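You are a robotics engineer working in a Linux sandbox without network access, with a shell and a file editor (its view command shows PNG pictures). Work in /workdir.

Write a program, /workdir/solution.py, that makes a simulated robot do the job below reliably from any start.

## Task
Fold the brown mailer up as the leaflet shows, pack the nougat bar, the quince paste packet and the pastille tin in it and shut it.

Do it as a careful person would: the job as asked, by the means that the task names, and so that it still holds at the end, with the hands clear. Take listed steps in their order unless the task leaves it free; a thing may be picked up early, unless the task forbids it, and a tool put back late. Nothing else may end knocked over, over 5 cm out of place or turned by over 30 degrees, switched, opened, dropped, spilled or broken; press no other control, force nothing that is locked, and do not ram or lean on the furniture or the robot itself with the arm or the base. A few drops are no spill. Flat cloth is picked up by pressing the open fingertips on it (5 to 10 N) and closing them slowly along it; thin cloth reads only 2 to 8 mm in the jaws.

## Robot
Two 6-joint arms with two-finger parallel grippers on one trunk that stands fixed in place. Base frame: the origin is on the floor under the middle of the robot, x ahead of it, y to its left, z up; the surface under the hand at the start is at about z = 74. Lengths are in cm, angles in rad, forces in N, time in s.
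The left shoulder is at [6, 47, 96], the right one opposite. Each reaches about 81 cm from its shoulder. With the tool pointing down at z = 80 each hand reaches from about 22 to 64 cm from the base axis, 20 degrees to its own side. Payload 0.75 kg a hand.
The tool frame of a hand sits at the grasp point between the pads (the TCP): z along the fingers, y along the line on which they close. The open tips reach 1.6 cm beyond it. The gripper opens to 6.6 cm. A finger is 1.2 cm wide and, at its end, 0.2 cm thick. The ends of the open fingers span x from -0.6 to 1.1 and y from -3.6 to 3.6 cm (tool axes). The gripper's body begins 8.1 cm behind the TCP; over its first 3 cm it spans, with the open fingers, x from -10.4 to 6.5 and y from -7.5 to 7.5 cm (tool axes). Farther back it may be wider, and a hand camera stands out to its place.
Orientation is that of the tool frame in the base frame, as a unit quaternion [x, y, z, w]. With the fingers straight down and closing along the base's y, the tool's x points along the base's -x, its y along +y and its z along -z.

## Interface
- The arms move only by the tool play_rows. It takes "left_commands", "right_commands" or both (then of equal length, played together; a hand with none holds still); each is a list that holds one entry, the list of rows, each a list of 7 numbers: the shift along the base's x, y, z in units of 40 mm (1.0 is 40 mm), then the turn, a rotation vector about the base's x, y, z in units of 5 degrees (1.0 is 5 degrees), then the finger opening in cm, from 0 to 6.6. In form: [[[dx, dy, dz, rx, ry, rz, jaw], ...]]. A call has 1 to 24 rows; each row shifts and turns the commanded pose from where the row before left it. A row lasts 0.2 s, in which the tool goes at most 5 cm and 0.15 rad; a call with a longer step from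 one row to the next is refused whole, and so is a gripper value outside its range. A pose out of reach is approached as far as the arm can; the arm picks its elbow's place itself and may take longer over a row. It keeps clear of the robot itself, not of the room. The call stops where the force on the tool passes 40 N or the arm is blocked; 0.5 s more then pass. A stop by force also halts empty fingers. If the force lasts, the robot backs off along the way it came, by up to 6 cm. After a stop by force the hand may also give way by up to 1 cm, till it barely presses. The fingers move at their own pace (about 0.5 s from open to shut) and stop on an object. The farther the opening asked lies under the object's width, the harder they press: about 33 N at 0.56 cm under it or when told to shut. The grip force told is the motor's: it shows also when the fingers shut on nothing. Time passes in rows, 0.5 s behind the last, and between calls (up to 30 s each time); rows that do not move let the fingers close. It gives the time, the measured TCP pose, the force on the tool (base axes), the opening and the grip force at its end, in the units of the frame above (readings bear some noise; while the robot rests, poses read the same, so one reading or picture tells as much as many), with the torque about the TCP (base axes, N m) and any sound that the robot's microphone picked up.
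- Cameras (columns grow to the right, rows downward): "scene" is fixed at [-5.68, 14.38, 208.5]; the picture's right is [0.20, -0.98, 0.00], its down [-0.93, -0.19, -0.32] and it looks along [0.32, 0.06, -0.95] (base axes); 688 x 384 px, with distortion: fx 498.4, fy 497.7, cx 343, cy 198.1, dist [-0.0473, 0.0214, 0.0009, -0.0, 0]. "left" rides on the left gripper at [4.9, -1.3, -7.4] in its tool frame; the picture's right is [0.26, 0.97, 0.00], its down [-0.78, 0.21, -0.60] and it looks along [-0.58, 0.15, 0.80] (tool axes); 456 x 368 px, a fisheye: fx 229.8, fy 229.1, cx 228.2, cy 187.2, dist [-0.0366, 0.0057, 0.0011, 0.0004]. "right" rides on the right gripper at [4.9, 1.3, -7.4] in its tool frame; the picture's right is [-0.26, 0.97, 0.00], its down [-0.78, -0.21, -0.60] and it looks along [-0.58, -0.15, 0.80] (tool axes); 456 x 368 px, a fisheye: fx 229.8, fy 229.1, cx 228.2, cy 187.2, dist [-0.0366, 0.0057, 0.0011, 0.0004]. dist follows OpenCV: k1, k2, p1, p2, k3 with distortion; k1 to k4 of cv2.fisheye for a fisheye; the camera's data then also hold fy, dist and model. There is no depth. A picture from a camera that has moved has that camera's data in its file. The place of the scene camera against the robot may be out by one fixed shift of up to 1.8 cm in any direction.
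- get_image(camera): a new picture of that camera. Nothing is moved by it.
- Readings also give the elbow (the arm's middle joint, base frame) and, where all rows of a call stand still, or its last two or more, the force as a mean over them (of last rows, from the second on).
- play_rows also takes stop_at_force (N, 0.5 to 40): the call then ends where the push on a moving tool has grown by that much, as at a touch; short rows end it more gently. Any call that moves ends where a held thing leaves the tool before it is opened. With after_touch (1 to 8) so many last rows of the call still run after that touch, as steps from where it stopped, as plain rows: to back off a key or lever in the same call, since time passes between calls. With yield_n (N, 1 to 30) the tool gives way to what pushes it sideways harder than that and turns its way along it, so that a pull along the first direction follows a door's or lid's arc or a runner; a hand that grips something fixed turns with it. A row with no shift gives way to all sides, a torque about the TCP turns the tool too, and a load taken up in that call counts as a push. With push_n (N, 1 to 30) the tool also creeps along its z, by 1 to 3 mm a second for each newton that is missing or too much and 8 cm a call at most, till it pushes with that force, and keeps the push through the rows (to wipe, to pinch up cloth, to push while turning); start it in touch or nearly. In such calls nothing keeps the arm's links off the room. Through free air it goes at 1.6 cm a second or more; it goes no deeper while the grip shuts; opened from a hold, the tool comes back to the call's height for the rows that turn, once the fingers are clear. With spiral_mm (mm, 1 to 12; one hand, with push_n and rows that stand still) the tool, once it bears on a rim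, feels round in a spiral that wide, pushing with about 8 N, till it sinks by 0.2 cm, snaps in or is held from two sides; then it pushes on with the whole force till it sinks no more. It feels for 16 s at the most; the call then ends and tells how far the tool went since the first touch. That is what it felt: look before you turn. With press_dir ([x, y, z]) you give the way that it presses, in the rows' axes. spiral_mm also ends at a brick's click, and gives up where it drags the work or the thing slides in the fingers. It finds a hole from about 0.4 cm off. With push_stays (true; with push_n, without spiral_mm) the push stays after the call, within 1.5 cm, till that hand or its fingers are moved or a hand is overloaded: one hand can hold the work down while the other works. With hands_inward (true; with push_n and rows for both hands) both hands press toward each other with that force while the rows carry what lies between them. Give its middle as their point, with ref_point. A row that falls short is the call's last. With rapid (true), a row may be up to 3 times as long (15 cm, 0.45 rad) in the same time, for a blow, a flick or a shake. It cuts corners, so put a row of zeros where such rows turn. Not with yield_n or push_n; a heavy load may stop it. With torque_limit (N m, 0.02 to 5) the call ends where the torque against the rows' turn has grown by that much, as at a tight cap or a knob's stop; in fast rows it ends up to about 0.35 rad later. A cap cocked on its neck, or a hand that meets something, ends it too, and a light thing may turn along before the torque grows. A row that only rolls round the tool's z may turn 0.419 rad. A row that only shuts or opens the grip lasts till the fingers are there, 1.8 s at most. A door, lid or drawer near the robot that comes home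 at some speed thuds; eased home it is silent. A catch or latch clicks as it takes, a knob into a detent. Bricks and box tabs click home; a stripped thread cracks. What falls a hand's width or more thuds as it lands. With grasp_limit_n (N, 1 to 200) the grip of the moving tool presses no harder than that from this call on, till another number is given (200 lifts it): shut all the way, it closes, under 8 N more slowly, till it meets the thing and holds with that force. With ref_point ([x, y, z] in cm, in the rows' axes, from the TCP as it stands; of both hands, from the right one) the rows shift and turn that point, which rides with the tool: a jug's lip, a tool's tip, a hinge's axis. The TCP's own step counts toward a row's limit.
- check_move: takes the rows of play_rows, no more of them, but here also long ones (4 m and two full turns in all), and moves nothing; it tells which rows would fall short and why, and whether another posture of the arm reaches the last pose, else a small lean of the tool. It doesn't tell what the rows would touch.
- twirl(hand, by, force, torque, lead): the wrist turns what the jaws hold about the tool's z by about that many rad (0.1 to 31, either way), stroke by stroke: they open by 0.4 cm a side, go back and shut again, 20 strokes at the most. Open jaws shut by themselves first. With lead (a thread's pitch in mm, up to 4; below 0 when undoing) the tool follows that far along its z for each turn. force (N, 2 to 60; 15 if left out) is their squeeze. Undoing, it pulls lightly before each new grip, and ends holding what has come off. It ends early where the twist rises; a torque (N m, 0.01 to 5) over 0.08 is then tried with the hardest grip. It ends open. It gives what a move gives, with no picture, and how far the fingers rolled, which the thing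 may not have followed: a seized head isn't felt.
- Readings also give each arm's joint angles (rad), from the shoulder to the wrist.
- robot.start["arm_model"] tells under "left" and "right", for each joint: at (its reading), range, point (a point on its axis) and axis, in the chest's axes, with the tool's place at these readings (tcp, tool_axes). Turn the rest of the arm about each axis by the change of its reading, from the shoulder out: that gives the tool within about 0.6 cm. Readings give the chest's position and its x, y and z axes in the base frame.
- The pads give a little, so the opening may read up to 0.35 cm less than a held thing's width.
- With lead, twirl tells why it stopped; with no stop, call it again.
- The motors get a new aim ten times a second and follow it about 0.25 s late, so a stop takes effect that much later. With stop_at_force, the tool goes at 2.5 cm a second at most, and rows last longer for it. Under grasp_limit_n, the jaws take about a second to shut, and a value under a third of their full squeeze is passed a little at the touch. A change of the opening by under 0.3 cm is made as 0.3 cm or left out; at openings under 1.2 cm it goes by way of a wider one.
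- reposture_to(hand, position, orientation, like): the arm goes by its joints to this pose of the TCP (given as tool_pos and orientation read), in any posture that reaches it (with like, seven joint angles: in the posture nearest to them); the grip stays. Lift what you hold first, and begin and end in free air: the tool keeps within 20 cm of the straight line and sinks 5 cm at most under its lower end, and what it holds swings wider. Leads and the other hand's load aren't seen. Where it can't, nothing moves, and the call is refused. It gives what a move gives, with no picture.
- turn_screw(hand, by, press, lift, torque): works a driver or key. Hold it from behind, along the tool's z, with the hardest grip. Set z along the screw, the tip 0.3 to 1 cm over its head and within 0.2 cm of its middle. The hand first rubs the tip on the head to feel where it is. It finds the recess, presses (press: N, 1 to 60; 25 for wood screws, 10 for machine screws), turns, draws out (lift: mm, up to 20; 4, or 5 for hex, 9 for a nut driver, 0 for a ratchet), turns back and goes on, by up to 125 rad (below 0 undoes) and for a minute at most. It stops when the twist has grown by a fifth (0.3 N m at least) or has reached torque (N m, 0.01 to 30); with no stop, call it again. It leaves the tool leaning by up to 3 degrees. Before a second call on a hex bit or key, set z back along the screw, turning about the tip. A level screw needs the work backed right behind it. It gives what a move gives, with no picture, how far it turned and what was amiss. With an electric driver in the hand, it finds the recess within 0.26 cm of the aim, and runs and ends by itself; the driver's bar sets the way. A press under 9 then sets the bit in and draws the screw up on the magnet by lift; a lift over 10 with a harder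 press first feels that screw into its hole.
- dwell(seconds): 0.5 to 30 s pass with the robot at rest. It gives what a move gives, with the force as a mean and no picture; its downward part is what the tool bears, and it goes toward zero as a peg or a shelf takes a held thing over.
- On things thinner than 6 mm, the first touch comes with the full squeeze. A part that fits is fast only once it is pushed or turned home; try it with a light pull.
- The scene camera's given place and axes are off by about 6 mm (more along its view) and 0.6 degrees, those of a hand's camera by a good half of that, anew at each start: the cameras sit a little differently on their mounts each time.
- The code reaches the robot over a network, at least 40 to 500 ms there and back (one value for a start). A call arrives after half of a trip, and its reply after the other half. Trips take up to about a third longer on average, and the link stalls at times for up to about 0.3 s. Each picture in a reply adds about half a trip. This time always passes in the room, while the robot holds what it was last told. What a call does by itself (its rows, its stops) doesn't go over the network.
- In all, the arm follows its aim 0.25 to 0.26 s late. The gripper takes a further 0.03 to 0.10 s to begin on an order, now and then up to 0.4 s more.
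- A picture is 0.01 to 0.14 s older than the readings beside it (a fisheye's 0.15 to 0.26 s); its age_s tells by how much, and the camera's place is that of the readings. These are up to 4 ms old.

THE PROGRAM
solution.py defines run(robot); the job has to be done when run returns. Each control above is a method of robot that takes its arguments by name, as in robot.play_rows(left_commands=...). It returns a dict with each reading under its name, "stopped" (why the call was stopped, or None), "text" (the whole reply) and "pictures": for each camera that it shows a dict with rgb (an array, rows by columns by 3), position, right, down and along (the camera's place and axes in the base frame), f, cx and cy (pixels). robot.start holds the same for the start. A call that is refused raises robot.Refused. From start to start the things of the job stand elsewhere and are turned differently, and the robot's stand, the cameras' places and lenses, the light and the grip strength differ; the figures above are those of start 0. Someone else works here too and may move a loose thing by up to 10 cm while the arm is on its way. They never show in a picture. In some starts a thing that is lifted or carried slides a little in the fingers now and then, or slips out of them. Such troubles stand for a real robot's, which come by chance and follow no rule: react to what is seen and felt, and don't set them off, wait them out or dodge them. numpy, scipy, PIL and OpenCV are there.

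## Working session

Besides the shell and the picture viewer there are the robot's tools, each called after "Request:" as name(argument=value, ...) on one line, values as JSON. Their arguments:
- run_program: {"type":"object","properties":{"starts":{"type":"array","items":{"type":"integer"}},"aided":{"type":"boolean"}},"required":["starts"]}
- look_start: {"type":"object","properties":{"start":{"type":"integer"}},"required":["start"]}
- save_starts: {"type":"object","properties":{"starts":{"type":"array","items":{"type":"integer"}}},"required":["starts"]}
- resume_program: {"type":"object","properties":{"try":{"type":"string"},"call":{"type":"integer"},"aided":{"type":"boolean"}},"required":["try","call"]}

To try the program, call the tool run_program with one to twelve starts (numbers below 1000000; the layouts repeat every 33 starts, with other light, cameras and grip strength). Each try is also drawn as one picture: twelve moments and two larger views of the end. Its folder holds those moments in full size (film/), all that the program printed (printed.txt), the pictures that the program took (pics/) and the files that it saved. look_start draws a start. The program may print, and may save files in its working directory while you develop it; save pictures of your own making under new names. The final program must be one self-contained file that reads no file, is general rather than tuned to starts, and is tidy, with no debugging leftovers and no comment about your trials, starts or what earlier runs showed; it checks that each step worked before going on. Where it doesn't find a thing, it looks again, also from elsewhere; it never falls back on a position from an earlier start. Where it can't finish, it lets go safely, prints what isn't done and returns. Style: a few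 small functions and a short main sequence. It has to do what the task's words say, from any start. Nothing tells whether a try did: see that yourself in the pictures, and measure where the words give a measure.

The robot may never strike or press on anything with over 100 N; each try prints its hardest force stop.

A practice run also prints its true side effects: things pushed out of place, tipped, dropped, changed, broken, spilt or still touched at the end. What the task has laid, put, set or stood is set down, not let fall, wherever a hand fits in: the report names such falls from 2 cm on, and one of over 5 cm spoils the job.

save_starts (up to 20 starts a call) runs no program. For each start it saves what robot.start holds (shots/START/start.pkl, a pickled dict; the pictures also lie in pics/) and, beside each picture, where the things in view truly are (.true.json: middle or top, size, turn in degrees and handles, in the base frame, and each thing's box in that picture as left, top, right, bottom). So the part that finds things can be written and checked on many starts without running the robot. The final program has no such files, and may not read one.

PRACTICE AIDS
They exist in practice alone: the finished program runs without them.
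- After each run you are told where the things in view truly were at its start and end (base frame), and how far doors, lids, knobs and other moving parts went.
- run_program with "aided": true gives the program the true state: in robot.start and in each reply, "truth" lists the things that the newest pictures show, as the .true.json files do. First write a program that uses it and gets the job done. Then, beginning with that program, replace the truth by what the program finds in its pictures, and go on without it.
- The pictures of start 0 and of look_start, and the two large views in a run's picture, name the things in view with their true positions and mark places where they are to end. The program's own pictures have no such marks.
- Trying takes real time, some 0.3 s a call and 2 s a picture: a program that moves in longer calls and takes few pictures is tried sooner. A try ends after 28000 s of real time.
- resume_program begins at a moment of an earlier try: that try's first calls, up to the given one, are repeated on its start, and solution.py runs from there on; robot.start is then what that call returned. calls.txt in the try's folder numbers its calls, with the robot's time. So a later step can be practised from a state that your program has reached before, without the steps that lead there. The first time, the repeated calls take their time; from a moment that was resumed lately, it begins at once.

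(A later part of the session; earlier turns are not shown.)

```bash
cd /workdir && cat steps.py
```

```text
FLAT = {**dict.fromkeys(CREASES, 0.0), 'pose': np.zeros(4)}


def ramp(a, *knots):
    """Interpolate in a table whose first column is a."""
    return [np.interp(a, [k[0] for k in knots], column) for column in list(zip(*knots))[1:]]


def riding(panel, point, R, angles):
    """Where a point and axes given on the flat blank go when the creases take these angles."""
    S, t = fold({**FLAT, **angles})[panel]
    return S @ point + t, S @ R


def drag(b, goal):
    """Slide the blank toward a pose, with a fingertip on each side flap."""
    R, start = tool((-1, 0.35), 18), b.x['pose']
    b.move({h: b.flight(h, ((14, 0, 7), R, 0), ((14, 0, 2.5),)) for h in HANDS}, step=4, angle=0.14, rest=1, free=True)
    path = {h: b.placed(h, [((14, 0, 1),), ((14, 0, 0.4),)]) for h in HANDS}
    for t in np.linspace(0, 1, 6):
        b.x['pose'] = start + t * (goal - start)
        for h in HANDS:
            path[h] += b.placed(h, [((14, 0, 0.4), R, 0, -7 * Z)])
    b.move(path, step=1.5, rest=1)
    b.show('dragged', 'left', False)  #dev
    b.move({h: b.placed(h, [(None, None, None, 0 * Z), ((14, 0, 2),), ((15, 0, 10), None, 6.6)]) for h in HANDS}, free=True)
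    b.see(*HANDS)


def shift(b, x, y, yaw):
    goal = np.array([x, y, TABLE, yaw])
    for _ in range(3):
        if np.all(np.abs(b.x['pose'] - goal) < (0.8, 1.5, 1, 3)):
            return
        drag(b, goal)


def scoop(b, hand, edge, length, to, tilt, force):
    """Bend a panel up from the table: the outer finger is drawn against its edge with a light, steady force and rises."""
    R, (u, v) = tool((-1, 0), tilt), edge

    def outer(out, z, jaw):
        return finger((u + out, v, z), R, jaw, X)

    b.fly(hand, outer(1, 6, 6.6), outer(0.6, 1.5, 6.6))
    b.see(hand)
    b.go(hand, outer(0.55, 0.8, 6.6), outer(0.55, 0, 6.6), (None, None, None, -3 * Z), outer(-0.5, 0, 4.4), step=0.5, rest=2)
    b.show('down', hand, False)  #dev
    start = b.aim(hand)
    b.go(hand, (None, None, 2.4), rest=3, grasp_limit_n=force)
    b.show(f'in {b.arm[hand].opening}', hand, False)  #dev
    arc = [polar(length, a) - (length + 0.9, 0.2) for a in np.linspace(32, to, 5)]
    b.go(hand, (None, None, None, -1.5 * Z), (None, None, None, 0 * Z), *[(start + z * Z,) for z in np.linspace(0.2, 1.4, 7)],
         *[outer(*p, 2.4) for p in arc], step=0.6)
    b.show(f'lift {tilt} {force} {b.arm[hand].opening}', hand, peek=True)  #dev
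    b.go(hand, outer(*arc[-1], 4), outer(0, arc[-1][1], 6), outer(3, arc[-1][1] + 1, 6.6), free=True, grasp_limit_n=200)


def raise_edge(b, hand, panel, edge, length, to):
    for tilt, force in b.order((14, 4), (20, 6), (12, 6), (20, 4), (14, 8), (24, 5), (14, 3), (20, 8)):
        scoop(b, hand, edge, length, to, tilt, force)
        b.see(hand)
        b.show('off', hand)  #dev
        if riding(panel, (*edge, 0), np.eye(3), {c: b.x[c] for c in CREASES if c.startswith('right')} if hand == 'right' else
                  {c.replace('left', 'right'): b.x[c] for c in CREASES if c.startswith('left')})[0][2] > 1.3:
            return
    raise Failed(f'the {panel} panel could not be lifted')


def place(b):
    b.calibrate()
    b.bias = b.x['pose'] - b.pose(); b.seed = int(abs(b.bias[3]) * 1e4); print('calib', b.bias, np.degrees(b.x['left joints']), np.degrees(b.x['right joints']))  #dev
    shift(b, 35, 3, -95)


def lift_wing(b):
    b.hold('left', 2, 14.5, tool((-1, 0.6), 34), 14)
    b.show('hold', 'left', False)  #dev
    raise_edge(b, 'right', 'right wing', (13.9, 18.6), 5.65, 48)
    b.away('left', by=(3, -3, 7))


GRIP = np.array([10.2, 16.3, CARD / 2]), turn(Z, 10) @ tool((-1, 0), 90)


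def take_wing(b):
    """Pinch the right wing, which stands a little off the table."""
    p, R = riding('right wing', *GRIP, {'right wing': 40})

    def under(u, z):
        return finger((u, p[1] + (u - p[0]) * R[1, 2] / R[0, 2], z), R, 6.6, X)

    b.fly('right', under(15.4, 4), under(14.9, 1.6))
    b.go('right', under(14.6, 0.5), under(13.2, 0.5), under(p[0] + 0.6, 0.9), step=0.9)
    b.show('under', 'right')  #dev
    b.go('right', (p, R, 0), step=0.7, rest=2)
    b.show('pinch', 'right')  #dev


def drop_wing(b):
    b.go('right', (None, None, 4.5), rest=1)
    b.go('right', (b.aim('right') - 7 * b.axes('right').T @ b.arm['right'].aim[1][:, 2],))


def crease_front(b):
    """Lift the rest of the blank by the wing while the front wall is held down, so that the wall stands off the table."""
    b.hold('left', -2, -10, tool((-1, 0), 14, X), 16)
    b.show('hold', 'left')  #dev
    b.see('right')
    take_wing(b)
    hinge = np.array([0, -5.65, CARD / 2])

    def lifted(a):
        p, R = riding('right wing', *GRIP, {'right wing': max(20, 40 - 0.4 * a)})
        return hinge + turn(X, a) @ (p - hinge), turn(X, a) @ R

    top = b.pick(66, 60)
    b.go('right', *map(lifted, np.linspace(0, top, 7)), rest=2)
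    b.show(f'tilted {top}', 'right', peek=True)  #dev
    b.go('right', lifted(top * 0.55))
    b.away('left')
    b.go('right', *map(lifted, np.linspace(top * 0.55, 2, 5)))
    drop_wing(b)
    b.away('right', by=(0, 0, 3))
    b.see(*HANDS)
    b.show('out', 'right')  #dev


def fold_front(b):
    b.hold('left', -1, 2.3, tool((-1, 0), 36), 20)
    b.show('hold', 'left', False)  #dev

    def behind(a):
        r, low, tilt, jaw = ramp(a, (20, 6.2, 1.2, 0, 6.6), (45, 6.2, 1.3, 3, 6.6), (70, 5.6, 0.3, 10, 5), (110, 5, 0, 15, 3))
        p = polar(r, a) + polar(CARD / 2, a - 90) - (0, low)
        return finger((3.5, -5.65 - p[0], p[1] + CARD / 2), turn(Y, 27) @ tool((0, 1), tilt, X), jaw, -Y)

    p, R, jaw = behind(b.x['front'] - 2)
    b.fly('right', (p + (0, -1.1, 7), R, jaw), (p + (0, -1.1, 1),))
    b.go('right', (p - 1.1 * Y,), *map(behind, np.linspace(b.x['front'] - 2, 95, 8)), step=1.2)
    b.show('front 95', 'right', peek=True)  #dev
    b.go('right', *map(behind, np.linspace(95, b.pick(141, 148), 6)), step=1, rest=3)
    b.show('front max', 'right', peek=True)  #dev
    b.go('right', *map(behind, (125, 105, 85)), step=2)
    b.away(*HANDS, by=(2, 0, 9))
    b.see(*HANDS)
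    b.show('out', 'right')  #dev


def fold_back(b):
    """Carry the lid forward by its wing, which folds the back wall."""
    b.hold('left', -3, -2.2, tool((-0.6, 1), 15, Y), 22)
    b.show('hold', 'left', False)  #dev
    b.see('right')
    take_wing(b)

    def carried(a, top=72):
        return riding('right wing', *GRIP, {'back': a, 'lid': min(0, top - a), 'right wing': ramp(a, (0, 40), (50, 25))[0]})

    b.go('right', *map(carried, np.linspace(0, 146, 14)), step=1.5, rest=3)
    b.show('back max', 'right', peek=True)  #dev
    b.go('right', carried(125, 65), carried(105, 58), carried(88, 52), step=2)
    drop_wing(b)
    b.away(*HANDS, by=(2, 0, 8))
    b.see(*HANDS)
    b.show('out', 'right')  #dev


def fold_ear(b, hand, w):
    """Sweep an ear inward with the shut fingers; w is 1 at the back and -1 at the front."""
    def behind(a):
        p = polar(3.6, a) + polar(0.7 if a < 60 else 0.35, a - 90)
        return (9 + p[0], w * (5.65 - p[1]), 2.2), tool((-1, 0.25 if w > 0 else 0), 52), 0

    b.fly(hand, ((19, w * 8.6, 7), *behind(0)[1:]), ((16.5, w * 8.6, 2.5),))
    b.go(hand, ((12.6, w * 8.4, 2.2),), *map(behind, np.linspace(0, 140, 13)), step=1.5, rest=1)
    b.show('ear', hand, peek=True, at=(5, 0, 3), zoom=1.4)  #dev
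    b.go(hand, behind(120), behind(90), ((14, w * 2.5, 2.5),), ((19, w * 2.5, 6),), free=True)


def fold_ears(b, hand):
    b.hold(OTHER[hand], 3.6, -0.5, tool((-1, 0), 26, (0.35, -1, 0)))
    b.show('hold', OTHER[hand], False)  #dev
    for w in (1, -1):
        fold_ear(b, hand, w)
    b.see(hand)
    b.show('out', hand, at=(5, 0, 3), zoom=1.4)  #dev


def tips(P, Q):
    """The waypoint that puts the inner fingertip at P and the outer at Q, both given as (u, z)."""
    d = np.subtract(Q, P)
    return (P[0] + d[0] / 2, 0, P[1] + d[1] / 2), tool((-1, 0), np.degrees(np.arctan2(-d[1], d[0]))), np.hypot(*d)


def lift_flap(b, hand):
    raise_edge(b, hand, 'right inner', (22.92, 0), 6.42, 58)


def on_flap(outer, bend, along):
    """A place (u, z) on the outside of the inner wall, `along` from its crease."""
    return ((9.33, CARD / 2) + polar(6.51, outer) + polar(0.66, outer + bend / 2) + polar(along, outer + bend)
            + polar(CARD / 2, outer + bend - 90))


def round_wall(r, a):
    """The waypoint that puts the shut fingertips at this distance and angle from the outer wall's crease."""
    u, z = polar(r, a)
    return (9.5 + u, 0, z + CARD / 2), tool((-1, 0), 48), 0


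def raise_wall(b, hand):
    """Get under the flap's edge and swing it up; then push the outer wall itself upright, and let it spring back."""
    chord = np.linalg.norm(on_flap(0, b.x[hand + ' top'] + b.x[hand + ' inner'], 6.42) - (9.5, 0))
    b.fly(hand, round_wall(16, 15), round_wall(15, 7))
    b.go(hand, round_wall(14.5, 2.3), *[round_wall(chord - d, a) for d, a in (
        (0.6, 2.5), (1.2, 10), (1.6, 22), (2, 36), (2.3, 50), (2.4, 65), (2.4, 80), (2.4, 92))], step=1)
    b.show('swung', hand, peek=True)  #dev
    b.go(hand, round_wall(10.5, 65), round_wall(9.5, 40), round_wall(7.5, 25), *[round_wall(5.6, a) for a in (28, 45, 60, 75, 88, 100)], step=1.3)
    b.show('pushed', hand, peek=True)  #dev
    b.go(hand, round_wall(5.6, 80), round_wall(5.6, 55))
    b.show('back', hand, peek=True)  #dev


def square_walls(b, hand):
    """Stand the front and back walls upright: lay the fingers on the folded ears and draw these together and down."""
    R = tool((-1, 0), 65, X)
    b.fly(hand, ((10, 0, 11), R, 6.2), ((7.9, 0, 8.5),))
    b.see(hand)
    b.go(hand, ((7.9, 0, 6.6),), (None, None, None, -4 * Z), step=0.7)
    b.show('on ears', hand, peek=True, eye=(-9, -24, 26), at=(-10, 0, 4), zoom=1.3)  #dev
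    b.go(hand, ((6.6, 0, 6.1), None, 4, -5 * Z), ((5.4, 0, 5.5), None, 1.8, -8 * Z), ((5.2, 0, 5.2), None, 0, -12 * Z), step=0.4, rest=2)
    b.show(f'squared {b.arm[hand].opening}', hand, peek=True, eye=(-9, -24, 26), at=(-10, 0, 4), zoom=1.3)  #dev


def roll(b, hand):
    """Carry the flap up, over and down with one finger while the other backs the outer wall; then pinch the two walls."""
    kw = dict(eye=(9, -24, 26), at=(10 * SIDE[hand], 0, 4), zoom=1.3, peek=True)  #dev
    path = [round_wall(5.8, 70), round_wall(6, 88)]
    for outer, bend, along, z in ((88, 45, 3, 5.8), (88, 70, 3.2, 5.2), (88, 95, 3.3, 4.7), (88, 120, 3.4, 4), (88, 145, 3.6, 3.1),
                                  (89, 170, 3.8, 2.5)):
        path.append(tips(on_flap(outer, bend, along), polar(z, outer) + (9.5, CARD / 2)))
    for w in path: b.go(hand, w, step=0.7); b.show('roll', hand, **kw)  #dev
    b.go(hand, (None, None, 0), rest=4)
    b.show(f'pinch {b.arm[hand].opening}', hand, **kw)  #dev
```

```bash
cd /workdir && cat parts; cat motion.py hands.py
```

```text
motion.py vision.py hands.py steps.py dev.py exp.py
from itertools import zip_longest

import numpy as np
import cv2
from scipy.optimize import least_squares
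from scipy.spatial.transform import Rotation as Rot

X, Y, Z = np.eye(3)
HANDS = ('left', 'right')
JOINTS = [0, 1, 3, 4, 5, 6]                 # the readings list one joint that is fixed
TIP = np.array([0.4, 0.0, 1.55])            # middle of the fingers' ends, in tool axes
SLACK = np.array([0.003, 0.016, 0.008, 0.002, 0.005, 0.002])   # lag of each joint by friction, rad
STIFF = np.array([350, 265, 227, 60, 60, 30]) * 100            # of each joint, N cm per rad


class Failed(Exception):
    pass


def unit(v):
    return np.asarray(v, float) / np.linalg.norm(v)


def turn(axis, deg):
    return cv2.Rodrigues(unit(axis) * np.radians(deg))[0]


def frame(z, y):
    z = unit(z)
    y = unit(y - z * np.dot(y, z))
    return np.column_stack([np.cross(y, z), y, z])


def rotvec(R):
    return Rot.from_matrix(R).as_rotvec()


class Arm:
    """Kinematics of one arm, and what it was last told."""

    def __init__(self, start, hand):
        model, chest = start['arm_model'][hand], np.array(start['chest position'])
        self.q0 = np.array(model['at'])[JOINTS]
        self.range = np.array(model['range'])[JOINTS]
        self.points = np.array(model['point'])[JOINTS] + chest
        self.axes = np.array([unit(model['axis'][j]) for j in JOINTS])
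        self.cross = [np.cross(np.eye(3), a) for a in self.axes]
        self.R0 = Rot.from_matrix(np.array(model['tool_axes']).T).as_matrix()
        self.tip0 = np.array(model['tcp']) + chest + self.R0 @ TIP
        self.hand = hand
        self.zero = np.zeros(6)             # true joint angles less their readings
        self.read(start)
        self.forget()

    def read(self, reply):
        R = Rot.from_quat(reply[self.hand + '_orientation']).as_matrix()
        q = np.array(reply[self.hand + '_joint angles'])[JOINTS]
        self.q = self.ik(reply[self.hand + '_tool_pos'] + R @ TIP, R, q)[0] if abs(q[4]) > 0.3 else q
        self.opening = reply[self.hand + '_opening']
        self.force = np.array(reply[self.hand + '_force'])

    def fk(self, q):
        R, t, points, axes = np.eye(3), np.zeros(3), [], []
        for a, K, p, d in zip(self.axes, self.cross, self.points, q - self.q0):
            points.append(R @ p + t)
            axes.append(R @ a)
            step = np.eye(3) + np.sin(d) * K + (1 - np.cos(d)) * K @ K
            t, R = t + R @ (p - step @ p), R @ step
        tip, axes = R @ self.tip0 + t, np.array(axes)
        return tip, R @ self.R0, np.vstack([np.cross(axes, tip - np.array(points)).T, axes.T])

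    def ik(self, tip, R, q):
        for _ in range(60):
            p, S, J = self.fk(q)
            miss = np.r_[tip - p, 20 * rotvec(R @ S.T)]
            if np.abs(miss).max() < 2e-3:
                break
            J[3:] *= 20
            d = np.linalg.solve(J.T @ J + 0.05 * np.eye(6), J.T @ miss)
            q = q + d * min(1, 0.3 / np.abs(d).max())
        return q, np.abs(miss).max()

    def posture(self, tip, R):
        """Joint angles for a pose, with the wrist bent the usual way; None if it is out of reach."""
        for roll, spin in ((0, 0), (0, 2), (0, -2), (1.5, -1), (-1.5, 1)):
            q, miss = self.ik(tip, R, np.array([0.8 if self.hand == 'right' else -0.8, 0.5, 1.3, roll, 1.2, spin]))
            if q[4] < 0:
                q = q * [1, 1, 1, 1, -1, 1] + [0, 0, 0, np.pi, 0, np.pi]
            q = (q + np.pi) % (2 * np.pi) - np.pi
            if miss < 0.1 and self.allows(q, 0.03):
                return q
        return None

    def allows(self, q, margin=0):
        return np.all(q - self.zero > self.range[:, 0] + margin) and np.all(q - self.zero < self.range[:, 1] - margin)

    def pose(self):
        return self.fk(self.q + self.zero)[:2]

    def forget(self):
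        """Take the command to lie where the arm is, as it does at the start and after a stop."""
        self.told = self.goal = self.turned = self.q    # the command, the same less friction, and where it last turned
        self.way = np.zeros(6)
        self.aim = (*self.pose(), min(6.6, self.opening), np.zeros(3))

    def settle(self):
        """In free air the readings tell where the command lies."""
        sliding = np.abs(self.goal - self.turned) > 0.01
        self.told = self.q + np.where(sliding, SLACK * self.way, np.clip(self.told - self.q, -SLACK, SLACK))
        self.goal = self.q

    def solve(self, poses):
        """Joint readings for these true poses, plus what the soft joints give under each push."""
        q, goals = self.q + self.zero, []
        for tip, R, _, push in poses:
            q, miss = self.ik(tip, R, q)
            if miss > 0.3 or not self.allows(q):
                raise Failed(f'the {self.hand} hand cannot reach {np.round(tip)} {miss:.1f} {q.round(2)}')
            goals.append(q - self.zero + push @ self.fk(q)[2][:3] / STIFF)
        return goals

    def rows(self, goals, poses):
        """Rows that lead the rubbing joints through these goals."""
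        rows, (p0, R0, _) = [], self.fk(self.told)
        for goal, pose in zip(goals, poses):
            change = goal - self.goal
            moved = (np.abs(change) > 0.003) | (change * self.way > 0)
            self.turned = np.where(moved & (change * self.way <= 0), self.goal, self.turned)
            self.way, self.goal = np.where(moved, np.sign(change), self.way), np.where(moved, goal, self.goal)
            self.told, self.aim = goal + SLACK * self.way, pose
            p, R, _ = self.fk(self.told)
            shift, spin = (p - R @ TIP) - (p0 - R0 @ TIP), rotvec(R @ R0.T)
            cut = min(1, 4.9 / (np.linalg.norm(shift) + 1e-9), 0.148 / (np.linalg.norm(spin) + 1e-9))
            rows.append([float(v) for v in (*shift * cut / 4, *np.degrees(spin) * cut / 5, np.clip(pose[2], 0, 6.6))])
            R1 = Rot.from_rotvec(spin * cut).as_matrix() @ R0
            p0, R0 = p0 - R0 @ TIP + shift * cut + R1 @ TIP, R1
        self.told = self.ik(p0, R0, self.told)[0]
        return rows


def spread(paths, step, angle):
    """Cut the hands' paths into common steps."""
    n = max(map(len, paths.values()))
    paths = {h: p + [p[-1]] * (n - len(p)) for h, p in paths.items()}
    out = {h: [] for h in paths}
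    for k in range(1, n):
        legs = {h: (p[k - 1], p[k], rotvec(p[k][1] @ p[k - 1][1].T)) for h, p in paths.items()}
        size = max(max(np.linalg.norm(b[0] - a[0]) / step, np.linalg.norm(w) / angle, np.linalg.norm(b[3] - a[3]) / 6)
                   for a, b, w in legs.values())
        for t in np.linspace(0, 1, 1 + max(1, int(size + 0.999)))[1:]:
            for h, (a, b, w) in legs.items():
                tip, jaw, push = (a[i] + (b[i] - a[i]) * t for i in (0, 2, 3))
                out[h].append((tip, Rot.from_rotvec(w * t).as_matrix() @ a[1], jaw, push))
    return out


class Body:
    """Both arms, moved by the true poses of their fingertips."""

    def __init__(self, robot):
        self.robot = robot
        self.arm = {h: Arm(robot.start, h) for h in HANDS}
        self.heard = ''

    def note(self, reply):
        for arm in self.arm.values():
            arm.read(reply)
        self.heard += reply['text']

    def move(self, paths, step=2.5, angle=0.11, rest=0, free=False, **options):
        """Take each hand through its waypoints (tip, R, jaw, push); None or a missing item stays as it was."""
        full = {h: [self.arm[h].aim] for h in paths}
        for h, path in paths.items():
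            for point in path:
                full[h].append(tuple(a if b is None else b for a, b in zip_longest(full[h][-1], point)))
        poses = {h: p + p[-1:] * rest for h, p in spread(full, step, angle).items()}
        goals = {h: self.arm[h].solve(p) for h, p in poses.items()}
        for k in range(0, len(next(iter(poses.values()))), 24):
            rows = {h + '_commands': [self.arm[h].rows(goals[h][k:k + 24], poses[h][k:k + 24])] for h in paths}
            reply = self.robot.play_rows(**rows, **options)
            self.note(reply)
            if reply['stopped'] or 'out of reach' in reply['text']:
                for h in paths:
                    self.arm[h].forget()
                raise Failed(f"a move was stopped: {reply['stopped'] or 'out of reach'}")
        for h in paths if free else ():
            self.arm[h].settle()

    def swing(self, hand, tip, R):
        """Waypoints to a pose by way of the joints, so that the wrist turns the way it can."""
        arm = self.arm[hand]
        q0, q1 = arm.q + arm.zero, arm.posture(tip, R)
        if q1 is None:
            raise Failed(f'the {hand} hand cannot reach {np.round(tip)}')
        path = []
        for t in np.linspace(0, 1, int(np.abs(q1 - q0).max() / 0.1) + 2)[1:]:
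            p, S, _ = arm.fk(q0 + t * (q1 - q0))
            path.append((np.r_[p[:2], max(p[2], arm.aim[0][2] * (1 - t) + tip[2] * t)], S))
        return path
SIDE = {'left': -1, 'right': 1}
OTHER = {'left': 'right', 'right': 'left'}


def tool(lean, tilt, eye=-Y):
    """Tool axes: the fingers lean `tilt` degrees off the vertical toward `lean`, the camera is on the side `eye`."""
    z = unit([*lean, 0]) * np.sin(np.radians(tilt)) - Z * np.cos(np.radians(tilt))
    return frame(z, np.cross(z, eye))


def polar(r, deg):
    return r * np.array([np.cos(np.radians(deg)), np.sin(np.radians(deg))])


def finger(point, R, jaw, side):
    """The waypoint that puts the tip of the finger toward `side` on a point."""
    return np.asarray(point, float) - R[:, 1] * np.sign(R[:, 1] @ side) * jaw / 2, R, jaw


class Hands(Body):
    """Moves in the mailer's frame. Points are given for the right hand, and mirrored for the left."""

    def __init__(self, robot):
        super().__init__(robot)
        self.x = unknown()
        for hand, arm in self.arm.items():
            self.x[hand + ' mount'] = camera_mount([View(hand, robot.start['pictures'][hand], arm)])

    def axes(self, hand):
        return turn(Z, self.x['pose'][3]) * [SIDE[hand], 1, 1]

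    def at(self, hand):
        return (self.arm[hand].pose()[0] - self.x['pose'][:3]) @ self.axes(hand)

    def aim(self, hand):
        return (self.arm[hand].aim[0] - self.x['pose'][:3]) @ self.axes(hand)

    def placed(self, hand, path):
        B, out = self.axes(hand), []
        for p, R, jaw, push in (tuple(w) + (None,) * (4 - len(w)) for w in path):
            out.append((None if p is None else self.x['pose'][:3] + B @ p,
                        None if R is None else B @ R * [1, SIDE[hand], 1], jaw, None if push is None else B @ push))
        return out

    def go(self, hand, *path, **how):
        self.move({hand: self.placed(hand, path)}, **how)

    def flight(self, hand, first, *path):
        tip, R, jaw, _ = self.placed(hand, [first])[0]
        return [(*w, jaw) for w in self.swing(hand, tip, R)] + self.placed(hand, path)

    def fly(self, hand, *path):
        """A quick move through free air."""
        self.move({hand: self.flight(hand, *path)}, step=4, angle=0.14, rest=1, free=True)

    def view(self, camera):
        return View(camera, self.picture(camera), self.arm.get(camera))

    def picture(self, camera):
        return self.robot.get_image(camera=camera)['pictures'][camera]

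    def look(self, *hands, creases={}):
        """Find the mailer again: roughly from above, then closely with these hands' cameras."""
        views = [self.view(c) for c in ('scene', *hands)]
        self.x, _ = fit(views[:1], self.x, {'pose': [2, 2, 0.001, 6]}, (12, 7, 4, 2.5))
        self.x, support = fit(views, self.x, {'pose': [0.5, 0.5, 0.001, 1.5], **creases}, (8, 4, 2.5))
        return support

    def calibrate(self):
        """Find the joints' offsets from pictures of the flat blank."""
        views = []
        for point, R in (((13, -3, 12), tool((-1, 0), 5)), ((17, 6, 7), tool((-1, 0), 40)),
                         ((14, 0, 10), tool((-1, 0.5), 15, (1, 0, 0)))):
            self.move({h: self.flight(h, (point, R, 6.6)) for h in HANDS}, step=4, angle=0.14, rest=1, free=True)
            views += [self.view(h) for h in HANDS]
        for hand in HANDS:
            self.x[hand + ' mount'] = camera_mount([v for v in views if v.name == hand])
        self.x, support = fit(views, self.x, {'pose': [1, 1, 0.001, 2], 'left joints': 0.03, 'right joints': 0.03},
                              (30, 20, 12, 6, 3, 2.5))
        for hand, arm in self.arm.items():
            arm.zero = self.x[hand + ' joints']
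            arm.aim = arm.pose() + arm.aim[2:]
        self.x, _ = fit([self.view('scene')], self.x, {'scene': [1.3, 1.3, 1.3, 0.01, 0.01, 0.01]}, (16, 10, 6, 3, 2.5))
        return support

    def hold(self, hand, u, v, R, force=18):
        """Press the card on the table with the shut fingers, and keep it so."""
        self.fly(hand, ((u, v, 10), R, 0), ((u, v, 3),))
        self.go(hand, ((u, v, 0.4),), (None, None, None, -force * Z), step=1.2)

    def away(self, *hands, by=(0, 0, 7)):
        """Take hands off the work, and to their own sides, from where their cameras see the mailer."""
        path = {}
        for hand in hands:
            start = self.aim(hand)
            path[hand] = self.placed(hand, [(None, None, None, 0 * Z), (start + 1.5 * unit(by),), (start + by,)])
        self.move(path)
        self.move({h: self.flight(h, ((17, -1, 14), tool((-1, 0), 22), 6.6)) for h in hands}, step=4, angle=0.14, rest=1, free=True)
```

```bash
cd /workdir && cat vision.py dev.py exp.py mk.py loc.py l.sh
```

```text
TABLE = 74.0
CARD = 0.27


def panels():
    """The blank's panels as (parent, outline), in cm with u to the right and v toward the lid.

    Outlines run anticlockwise and begin with their crease."""
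    found = {
        'base': (None, [(-9.33, -5.65), (9.33, -5.65), (9.33, 5.65), (-9.33, 5.65)]),
        'front': ('base', [(9, -5.65), (-9, -5.65), (-9, -12.1), (9, -12.1)]),
        'back': ('base', [(-9, 5.65), (9, 5.65), (9, 12.14), (-9, 12.14)]),
        'lid': ('back', [(-8.25, 12.14), (8.25, 12.14), (8.25, 23.1), (-8.25, 23.1)]),
        'tuck': ('lid', [(-7.85, 23.1), (7.85, 23.1), (7.75, 27.6), (7.1, 28.7), (5.9, 29.15), (-5.9, 29.15),
                         (-7.1, 28.7), (-7.75, 27.6)])}
    ear = [(9, 12.0), (9, 6.0), (14.35, 6.05), (14.35, 10.35), (12.2, 11.7)]
    half = {
        'outer': ('base', [(9.33, 5.8), (9.33, -5.8), (15.84, -5.8), (15.84, 5.8)]),
        'top': ('outer', [(15.84, 5.45), (15.84, -5.45), (16.5, -5.45), (16.5, 5.45)]),
        'inner': ('top', [(16.5, 5.4), (16.5, -5.4), (22.92, -5.1), (22.92, 5.1)]),
        'front ear': ('front', [(u, -v) for u, v in ear[1::-1] + ear[:1:-1]]),
        'back ear': ('back', ear),
        'wing': ('lid', [(8.25, 22.65), (8.25, 12.55), (9.5, 12.7), (10.6, 13.3), (11.9, 14.3), (13, 15.7),
                         (13.9, 17.1), (13.9, 20.6)])}
    for name, (parent, outline) in half.items():
        mirrored = [(-u, v) for u, v in outline[1::-1] + outline[:1:-1]]
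        for side, points in (('right ', outline), ('left ', mirrored)):
            found[side + name] = (side + parent if parent in half else parent, points)
    return {name: (parent, np.array(points, float)) for name, (parent, points) in found.items()}


PANELS = panels()
CREASES = list(PANELS)[1:]


def rim(outline, gap=0.5):
    """Points along an outline, with the outward normal at each."""
    points, normals = [], []
    for a, b in zip(outline, np.roll(outline, -1, 0)):
        n = max(1, int(np.linalg.norm(b - a) / gap))
        t = unit(b - a)
        points += [(*(a + (b - a) * (k + 0.5) / n), 0) for k in range(n)]
        normals += [(t[1], -t[0], 0)] * n
    return np.array(points), np.array(normals)


RIMS = {name: rim(outline) for name, (_, outline) in PANELS.items()}


def fold(x):
    """Where each panel lies, as (R, t) for points of the flat blank, given the pose and the creases in x."""
    u, v, z, yaw = x['pose']
    place = {'base': (turn(Z, yaw), np.array([u, v, z]))}
    for name in CREASES:
        parent, outline = PANELS[name]
        R, t = place[parent]
        hinge, bend = np.array([*outline[0], CARD / 2]), turn([*(outline[1] - outline[0]), 0], x[name])
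        place[name] = R @ bend, t + R @ (hinge - bend @ hinge)
    return place


def cast(place, eye, points):
    """The first panel on the way from the eye to each point: how far (1 is at the point), and its normal."""
    near, normal = np.full(len(points), np.inf), np.zeros((len(points), 3))
    for name, (R, t) in place.items():
        outline = PANELS[name][1]
        origin, rays = (eye - t) @ R, (points - eye) @ R
        far = (CARD / 2 - origin[2]) / (rays[:, 2] + 1e-12)
        hits = origin[:2] + rays[:, :2] * far[:, None]
        edges = np.roll(outline, -1, 0) - outline
        inward = np.c_[-edges[:, 1], edges[:, 0]] / np.linalg.norm(edges, axis=1)[:, None]
        first = np.all(hits @ inward.T > (outline * inward).sum(1) - 0.12, axis=1) & (far > 0) & (far < near)
        near[first], normal[first] = far[first], R[:, 2]
    return near, normal


class View:
    """One picture, with the readings that place its camera."""

    def __init__(self, name, picture, arm=None):
        self.name, self.data, self.arm = name, picture, arm
        self.at = np.array(picture['position'], float)
        self.axes = np.array([picture[k] for k in ('right', 'down', 'along')], float).T
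        self.rgb = cv2.GaussianBlur(np.asarray(picture['rgb'], np.float32), (0, 0), 0.7)
        self.light = self.rgb.mean(-1)
        self.warm = (self.rgb[..., 0] - self.rgb[..., 2]) / (self.rgb.sum(-1) + 15)
        if arm:
            self.q, self.opening = arm.q, arm.opening
            tip, R, _ = arm.fk(arm.q)
            self.at, self.axes = (self.at - tip) @ R, R.T @ self.axes

    def camera(self, x):
        """The camera's place and axes in the base frame."""
        if not self.arm:
            return self.at + x['scene'][:3], Rot.from_rotvec(x['scene'][3:]).as_matrix() @ self.axes
        tip, R, _ = self.arm.fk(self.q + x[self.name + ' joints'])
        return tip + R @ (self.at + x[self.name + ' mount']), R @ self.axes

    def project(self, camera, points):
        a, b, depth = np.moveaxis((points - camera[0]) @ camera[1], -1, 0)
        k = self.data['dist']
        if self.data['model'] == 'fisheye':
            r = np.hypot(a, b) + 1e-9
            t = np.arctan2(r, depth)
            scale = t * np.polyval([k[3], k[2], k[1], k[0], 1], t * t) / r
            a, b = a * scale, b * scale
        else:
            a, b = a / depth, b / depth
            r2 = a * a + b * b
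            scale = np.polyval([k[4], k[1], k[0], 1], r2)
            a, b = (a * scale + 2 * k[2] * a * b + k[3] * (r2 + 2 * a * a),
                    b * scale + 2 * k[3] * a * b + k[2] * (r2 + 2 * b * b))
        return np.stack([a * self.data['f'] + self.data['cx'], b * self.data['fy'] + self.data['cy']], -1)

    def across(self, camera, points, along, outward):
        """The pixels of points on an edge, and the edge's outward normal in the picture."""
        pixels = self.project(camera, points)
        t = self.project(camera, points + 0.05 * along) - pixels
        normal = t[:, ::-1] * [1, -1] / (np.linalg.norm(t, axis=1)[:, None] + 1e-9)
        out = ((self.project(camera, points + 0.05 * outward) - pixels) * normal).sum(1)
        return pixels, normal * np.where(out < 0, -1, 1)[:, None]

    def profiles(self, image, pixels, normal, reach):
        """The image just inside and just outside of each place up to `reach` pixels across an edge."""
        steps = np.arange(-reach - 1.5, reach + 1.6, 0.5)
        grid = (pixels[:, None] + normal[:, None] * steps[:, None]).astype(np.float32)
        values = cv2.remap(image, grid[..., 0], grid[..., 1], cv2.INTER_LINEAR)
        return steps[3:-3], values[:, :-6], values[:, 6:]


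def finger_edges(opening):
    """Points on the outline of the two fingers' ends from TIP, the way along it and the way out of it."""
    found = []
    for s in (-1, 1):
        near, far = (np.array([x, s * (opening / 2 - 0.07), 1.35]) - TIP for x in (0.98, -0.04))
        for p, along, out, span in ((far, near - far, (0, -s, 1), np.linspace(0.2, 0.8, 7)),
                                    (near, (0.18, s * 0.5, -1), (1, s, 0), np.linspace(0.3, 3, 9)),
                                    (far, (-0.35, s * 0.09, -1), (-1, -s, 0), np.linspace(0.3, 3, 9))):
            found += [(p + np.array(along) * t, along, out) for t in span]
    return np.array(found, float).transpose(1, 0, 2)


def camera_mount(views):
    """How far a hand's camera sits off its stated place, from where the open fingers show."""
    shift = np.zeros(3)
    for reach in (24, 16, 10, 5, 3):
        found = []
        for view in views:
            points, along, out = finger_edges(view.opening)
            pixels, normal = view.across((view.at + shift, view.axes), points, along, out)
            steps, inside, outside = view.profiles(view.light, pixels, normal, reach)
            step = (outside - inside) / (outside + inside + 60)
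            good = step.max(1) > 0.05
            found.append((view, points[good], (pixels + normal * steps[step.argmax(1), None])[good], normal[good]))

        def misses(s):
            return np.concatenate([((v.project((v.at + s, v.axes), p) - seen) * n).sum(1) for v, p, seen, n in found] + [s])
        shift = least_squares(misses, shift, loss='cauchy', f_scale=max(0.6, reach / 5)).x
    return shift


def card_edges(view, x, reach, names=PANELS):
    """Match the panels' edges that should show with steps of colour or shade in the picture.

    Gives for each edge point its panel, its place on the blank, the matched pixel, the normal there and a weight."""
    place, camera = fold(x), view.camera(x)
    which = np.concatenate([[list(PANELS).index(n)] * len(RIMS[n][0]) for n in names])
    flat, out = (np.vstack([RIMS[n][k] for n in names]) for k in (0, 1))
    R, t = (np.array([place[n][k] for n in PANELS])[which] for k in (0, 1))
    out, face = np.einsum('nij,nj->ni', R, out), R[:, :, 2]
    sight = np.einsum('nij,nj->ni', R, flat) + t - camera[0]
    flat[:, 2] = CARD * (((sight * out).sum(1) > 0) == ((sight * face).sum(1) < 0))
    points = np.einsum('nij,nj->ni', R, flat) + t
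    along, distance = np.cross(face, out), np.linalg.norm(sight, axis=1)
    aside = np.cross(sight, along)
    aside *= (np.sign((aside * out).sum(1)) / np.linalg.norm(aside, axis=1))[:, None]
    pixels, normal = view.across(camera, points, along, aside)
    behind, other = cast(place, camera[0], points + aside * 0.4)
    hidden = (1 - cast(place, camera[0], points + aside * 0.2)[0]) * distance > 0.8
    free, stepped = np.isinf(behind), np.abs((other * face).sum(1)) < 0.87
    steps, inside, outside = view.profiles(view.warm, pixels, normal, reach)
    _, lit, beyond = view.profiles(view.light, pixels, normal, reach)
    card = (inside > 0.07) & (inside < 0.33) & (lit > 25)
    colour = (inside - outside) / 0.05 * (outside < 0.11) * (beyond > 0.62 * lit)
    shade = np.abs(lit - beyond) / (lit + beyond + 10) / 0.04 * (outside > 0.07) * (outside < 0.33)
    score = np.where(free[:, None], colour, shade) * card
    best = (np.minimum(score, 4 + 0.1 * score) * (1 - 0.3 * (steps / reach) ** 2)).argmax(1)
    shown = ~hidden & (free | stepped) & (view.profiles(view.light, pixels, normal, 0)[1][:, 0] > 12)
    weight = (score[np.arange(len(best)), best] > 1) * np.where(free, 1, 0.4)
    return [a[shown] for a in (which, flat, pixels + normal * steps[best, None], normal, weight)]


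def fit(views, x, spread, reaches=(14, 8, 4, 2.5)):
    """Adjust the entries of x that `spread` names, with their uncertainties, till the model lies on the pictures.

    Gives the new x and the number of edge points that agree with it."""
    sizes = np.cumsum([np.size(x[k]) for k in spread])[:-1]
    scale = np.concatenate([np.broadcast_to(s, np.size(x[k])) for k, s in spread.items()])

    def state(d):
        return {**x, **{k: x[k] + part.reshape(np.shape(x[k])) for k, part in zip(spread, np.split(d * scale, sizes))}}

    def misses(d):
        y = state(d)
        place = fold(y)
        R, t = (np.array([place[n][k] for n in PANELS]) for k in (0, 1))
        return np.concatenate([((view.project(view.camera(y), np.einsum('nij,nj->ni', R[which], flat) + t[which])
                                 - seen) * normal).sum(1) for view, (which, flat, seen, normal, _) in found])

    d = np.zeros(len(scale))
    for reach in reaches:
        found = [(view, card_edges(view, state(d), reach)) for view in views]
        weight = np.concatenate([edges[4] for _, edges in found])
        miss = misses(d)
        J = np.array([(misses(d + step) - miss) / 0.01 for step in np.eye(len(d)) * 0.01]).T
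        start, width = d, reach
        for _ in range(12):
            width = max(0.8, reach / 6, width * 0.7)
            trust = 0.15 * weight / (1 + ((miss + J @ (d - start)) / width) ** 2) ** 2 / width
            d = np.linalg.solve(J.T * trust @ J + np.eye(len(d)), J.T * trust @ (J @ start - miss))
    return state(d), int(((np.abs(misses(d)) < 1.5) & (weight > 0)).sum())


def unknown():
    x = {name: 0.0 for name in CREASES}
    for hand in HANDS:
        x.update({hand + ' joints': np.zeros(6), hand + ' mount': np.zeros(3)})
    return {**x, 'scene': np.zeros(6), 'pose': np.array([0, 0, TABLE, 0.0])}
import builtins, pickle, copy, base64, zlib
np.set_printoptions(suppress=True,precision=2,linewidth=200)
LOCAL='PAR' in globals()
LOG=open('log.txt','w')
def print(*a):
    builtins.print(*a,file=LOG,flush=True)
    if globals().get('ECHO'): builtins.print(*a)
SHORT={'front':'F','back':'B','lid':'lid','tuck':'tuck'}
for s_,S_ in (('left','L'),('right','R')):
    for a_,b_ in (('outer','o'),('top','t'),('inner','i'),('front ear','fe'),('back ear','be'),('wing','w')): SHORT[s_+' '+a_]=S_+b_
def crease_name(n): return n[13:].replace('wall top','top').replace(' wall','').replace(' flap','').replace('lid wing','wing')
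def devify(Base):
  class Dev(Base):
    def __init__(s,robot):
        s.truth={}; s.fresh=set(); s.t=0; s.calls=0; s.shots=[]; s.lags=[]; s.marks={}; s.stops=0; s.take(robot.start); s.model={k:robot.start.get(k) for k in robot.start if k not in('pictures','truth')}; super().__init__(robot)
    def take(s,rep):
        s.fresh=set()
        for t in rep.get('truth',[]) or []: s.truth[t['name']]=t; s.fresh.add(t['name'])
    def note(s,rep):
        super().note(rep); s.last={k:np.array(v) for k,v in rep.items() if k.endswith('torque')}; s.take(rep); s.t=rep['time_s']; s.calls+=1
        x=[l for l in rep['text'].split('\n') if l and not l.startswith(('left_','right_','chest','time_s','left joints','right joints','stopped','stops so far','left hand out','right hand out','scene','picture'))]
        if x: print('TEXT',x)
    def move(s,paths,**k):
        t0={h:s.arm[h].told for h in paths}; free=k.pop('free',False); super().move(paths,**k)
        for h in paths if free else ():
            a=s.arm[h]; t=a.told; d=dict(h=h,t=s.t,q=a.q,told=t,way=a.way,run=a.goal-a.turned); a.settle(); s.lags.append({**d,'new':a.told})
    def ang(s): return {crease_name(n):t['now'] for n,t in s.truth.items() if 'now' in t}
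    def pose(s): m=s.truth['brown mailer']; return np.array([*m['centre'][:2],74,m['yaw']])
    def cheat(s): s.x.update(s.ang())
    def picture(s,c):
        rep=s.robot.get_image(camera=c); s.calls+=1; s.take(rep)
        return rep['pictures'][c]
    def view(s,c):
        v=super().view(c)
        if not LOCAL:
            s.shots.append(dict(cam=c,pic={**v.data,'rgb':cv2.imencode('.png',np.asarray(v.data['rgb']))[1]},q=getattr(v,'q',None),opening=getattr(v,'opening',None),x=dict(s.x),ang=s.ang(),fresh={crease_name(n) for n in s.fresh},truth=dict(s.truth),t=s.t,tag=getattr(s,'tag','')))
        return v
    def mark(s,name):
        d={k:v for k,v in s.__dict__.items() if k not in('robot','arm','shots','marks','lags')}; d['heard']=''
        s.marks[name]=copy.deepcopy(dict(job=d,arm={h:a.__dict__ for h,a in s.arm.items()})); print('==',name,s.calls,round(s.t))
        if LOCAL: s.robot.store(name,s.marks[name])
    @classmethod
    def restore(cls,robot,mark):
        s=cls.__new__(cls); s.__dict__.update(mark['job']); s.robot=robot; s.shots=[]; s.lags=[]; s.marks={}; s.arm={}; s.stops=0
        for h,d in mark['arm'].items(): s.arm[h]=Arm.__new__(Arm); s.arm[h].__dict__.update(d); 'goal' in d or s.arm[h].forget()
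        return s
    def dump(s): pickle.dump(dict(model=s.model,shots=s.shots,lags=s.lags),open('views.pkl','wb')); pickle.dump(s.marks,open('marks.pkl','wb'))
    def state(s):
        m=s.truth.get('brown mailer')
        if not m: return ''
        d=(s.x['pose']-s.pose()-s.bias)[[0,1,3]]; out=[]; said=s.__dict__.setdefault('said',{})
        for n,t in s.truth.items():
            if 'now' in t and abs(t['now']-said.get(n,0))>2.5: said[n]=t['now']; out.append(f"{SHORT[crease_name(n)]}={t['now']:.0f}")
        return (f"box{d.round(1)}" if (abs(d)>[.35,.35,1.5]).any() else '')+('t%.0f '%m['tilt'] if m['tilt']>1.5 else ' ')+' '.join(out)
    def show(s,tag,h,snap=True,peek=False,**kw):
        a=s.arm[h]; s.tag=tag
        if peek and not LOCAL: s.view('scene')
        e=s.at(h)-s.aim(h); F=a.force@s.axes(h); print(tag,h[0],*(['e',e.round(1)] if abs(e).max()>.35 else []),*(['F',F.round()] if abs(F).max()>13 else []),s.state())
        if snap and LOCAL: s.robot.snap(tag,**kw)
  return Dev
def play(Job,robot,STEPS):
    R=globals().get('RESUME') if LOCAL or robot.start['time_s']>1 else None; names=[n for n,_ in STEPS]; last=globals().get('LAST') or names[-1]
    b=Job.restore(robot,R[1]) if R else Job(robot)
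    try:
        for name,step in STEPS[names.index(R[0]) if R else 0:names.index(last)+1]: b.mark(name); step(b)
        b.mark((names+['last'])[names.index(last)+1])
    except Failed as e: print('FAILED',e); b.show('failed','right',peek=True)
    except Exception:
        import traceback; print(traceback.format_exc())
    finally: print('time',b.t); b.dump()
class Job(devify(Hands)):
    bias=np.zeros(4); seed=0
    def see(s,*cams):
        if not LOCAL: s.picture('scene')
        s.cheat(); n=s.look(*cams); d=s.x['pose']-s.pose()-s.bias; print('  look',n,d[[0,1,3]])
        if np.abs(d[:2]).max()>.6 or abs(d[3])>2.5: s.x['pose']=s.pose()+s.bias; print('  LOST')
    def order(s,*V): i=PAR.get('var',0) if LOCAL else s.seed; return [V[(i+j)%len(V)] for j in range(len(V))]
    def pick(s,*V): return s.order(*V)[0]
class Start(Job):
    def __init__(s,robot): super().__init__(robot); s.x['pose']=s.pose()
def release(b,h): b.go(h,(None,None,4),rest=2); b.show('open',h,peek=True); b.away(h); b.view(h); b.view('scene'); b.show('out',h)
def lears(b): fold_ears(b,'left'); b.away(*HANDS,by=(2,0,8))
def lflap(b): b.away('left',by=(1,0,9)); b.go('right',(None,None,None,-8*Z)); lift_flap(b,'left')
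STEPS=[('place',place),('wing',lift_wing),('crease',crease_front),('front',fold_front),('back',fold_back),('end',lambda b:(b.away(*HANDS,by=(0,0,3)),b.see(*HANDS))),('lears',lears),('rears',lambda b:fold_ears(b,'right')),
 ('rflap',lambda b:lift_flap(b,'right')),('rwall',lambda b:raise_wall(b,'right')),('square',lambda b:(b.away('left',by=(1,0,10)),square_walls(b,'left'))),('rroll',lambda b:roll(b,'right')),('lflap',lflap),('lwall',lambda b:raise_wall(b,'left')),('lroll',lambda b:roll(b,'left')),('free',lambda b:[release(b,h) for h in HANDS])]
def run(robot): play(Start,robot,STEPS)
"""python mk.py [RUN STEP] [to=STEP] [NAME=val]: write solution.py (dev build), to be resumed from that run's mark"""
import sys,pickle,base64,zlib
a=[x for x in sys.argv[1:] if '=' not in x]; kw=dict(x.split('=') for x in sys.argv[1:] if '=' in x)
src='\n\n'.join(open(p).read() for p in open('parts').read().split())+f"\nLAST={kw.pop('to',None)!r}\n"+''.join(f'{k}={v}\n' for k,v in kw.items())
if a:
    m=pickle.load(open(f'runs/{a[0]}/marks.pkl','rb'))[a[1]]; print('resume at call',m['job']['calls'],'t',m['job']['t'])
    src+=f"RESUME={a[1]!r},pickle.loads(zlib.decompress(base64.b64decode({base64.b64encode(zlib.compress(pickle.dumps(m)))!r})))\n"
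open('solution.py','w').write(src)
"""python loc.py START [x,y,yaw|-] [par=val ...] [at=STEP to=STEP]: build and run on my stand-in"""
import sim,sys,time,os,traceback,pickle
PARTS=open('parts').read().split(); src='\n\n'.join(open(p).read() for p in PARTS); open('build.py','w').write(src)
def val(v):
    try: return eval(v,{},{})
    except Exception: return v
a=sys.argv[1:]; pose=eval(a[1]) if len(a)>1 and a[1]!='-' else None; par={k:val(v) for k,v in(x.split('=') for x in a[2:])}
r=sim.Robot(int(a[0]),par,pose); r.key=f"/workdir/tmp/ck_{par.get('ck',a[0])}_"; os.chdir('tmp'); G={'ECHO':par.get('echo',1),'PAR':par,'LAST':par.get('to')}; t=time.time()
if 'at' in par: G['RESUME']=par['at'],r.load(par['at'])
try: exec(compile(src,'/workdir/build.py','exec'),G); G['run'](r)
except Exception: traceback.print_exc()
print('real',round(time.time()-t),'calls',r.n,'hardest',round(r.hard))
if r.film: r.film=r.film[par.get('f0',0):][:30]; r.save(par.get('out','a')+'.png',6)
#!/bin/bash
python loc.py "$@" | cut -c1-150 | grep -v "^drag\|look\|^down\|^in " | sed 's/ F \[[^]]*\]//' | awk '/!!/{k=$4" "$5" "$6" "$7" "$8; if(s[k]++)next}1' | head -${N:-45}
```

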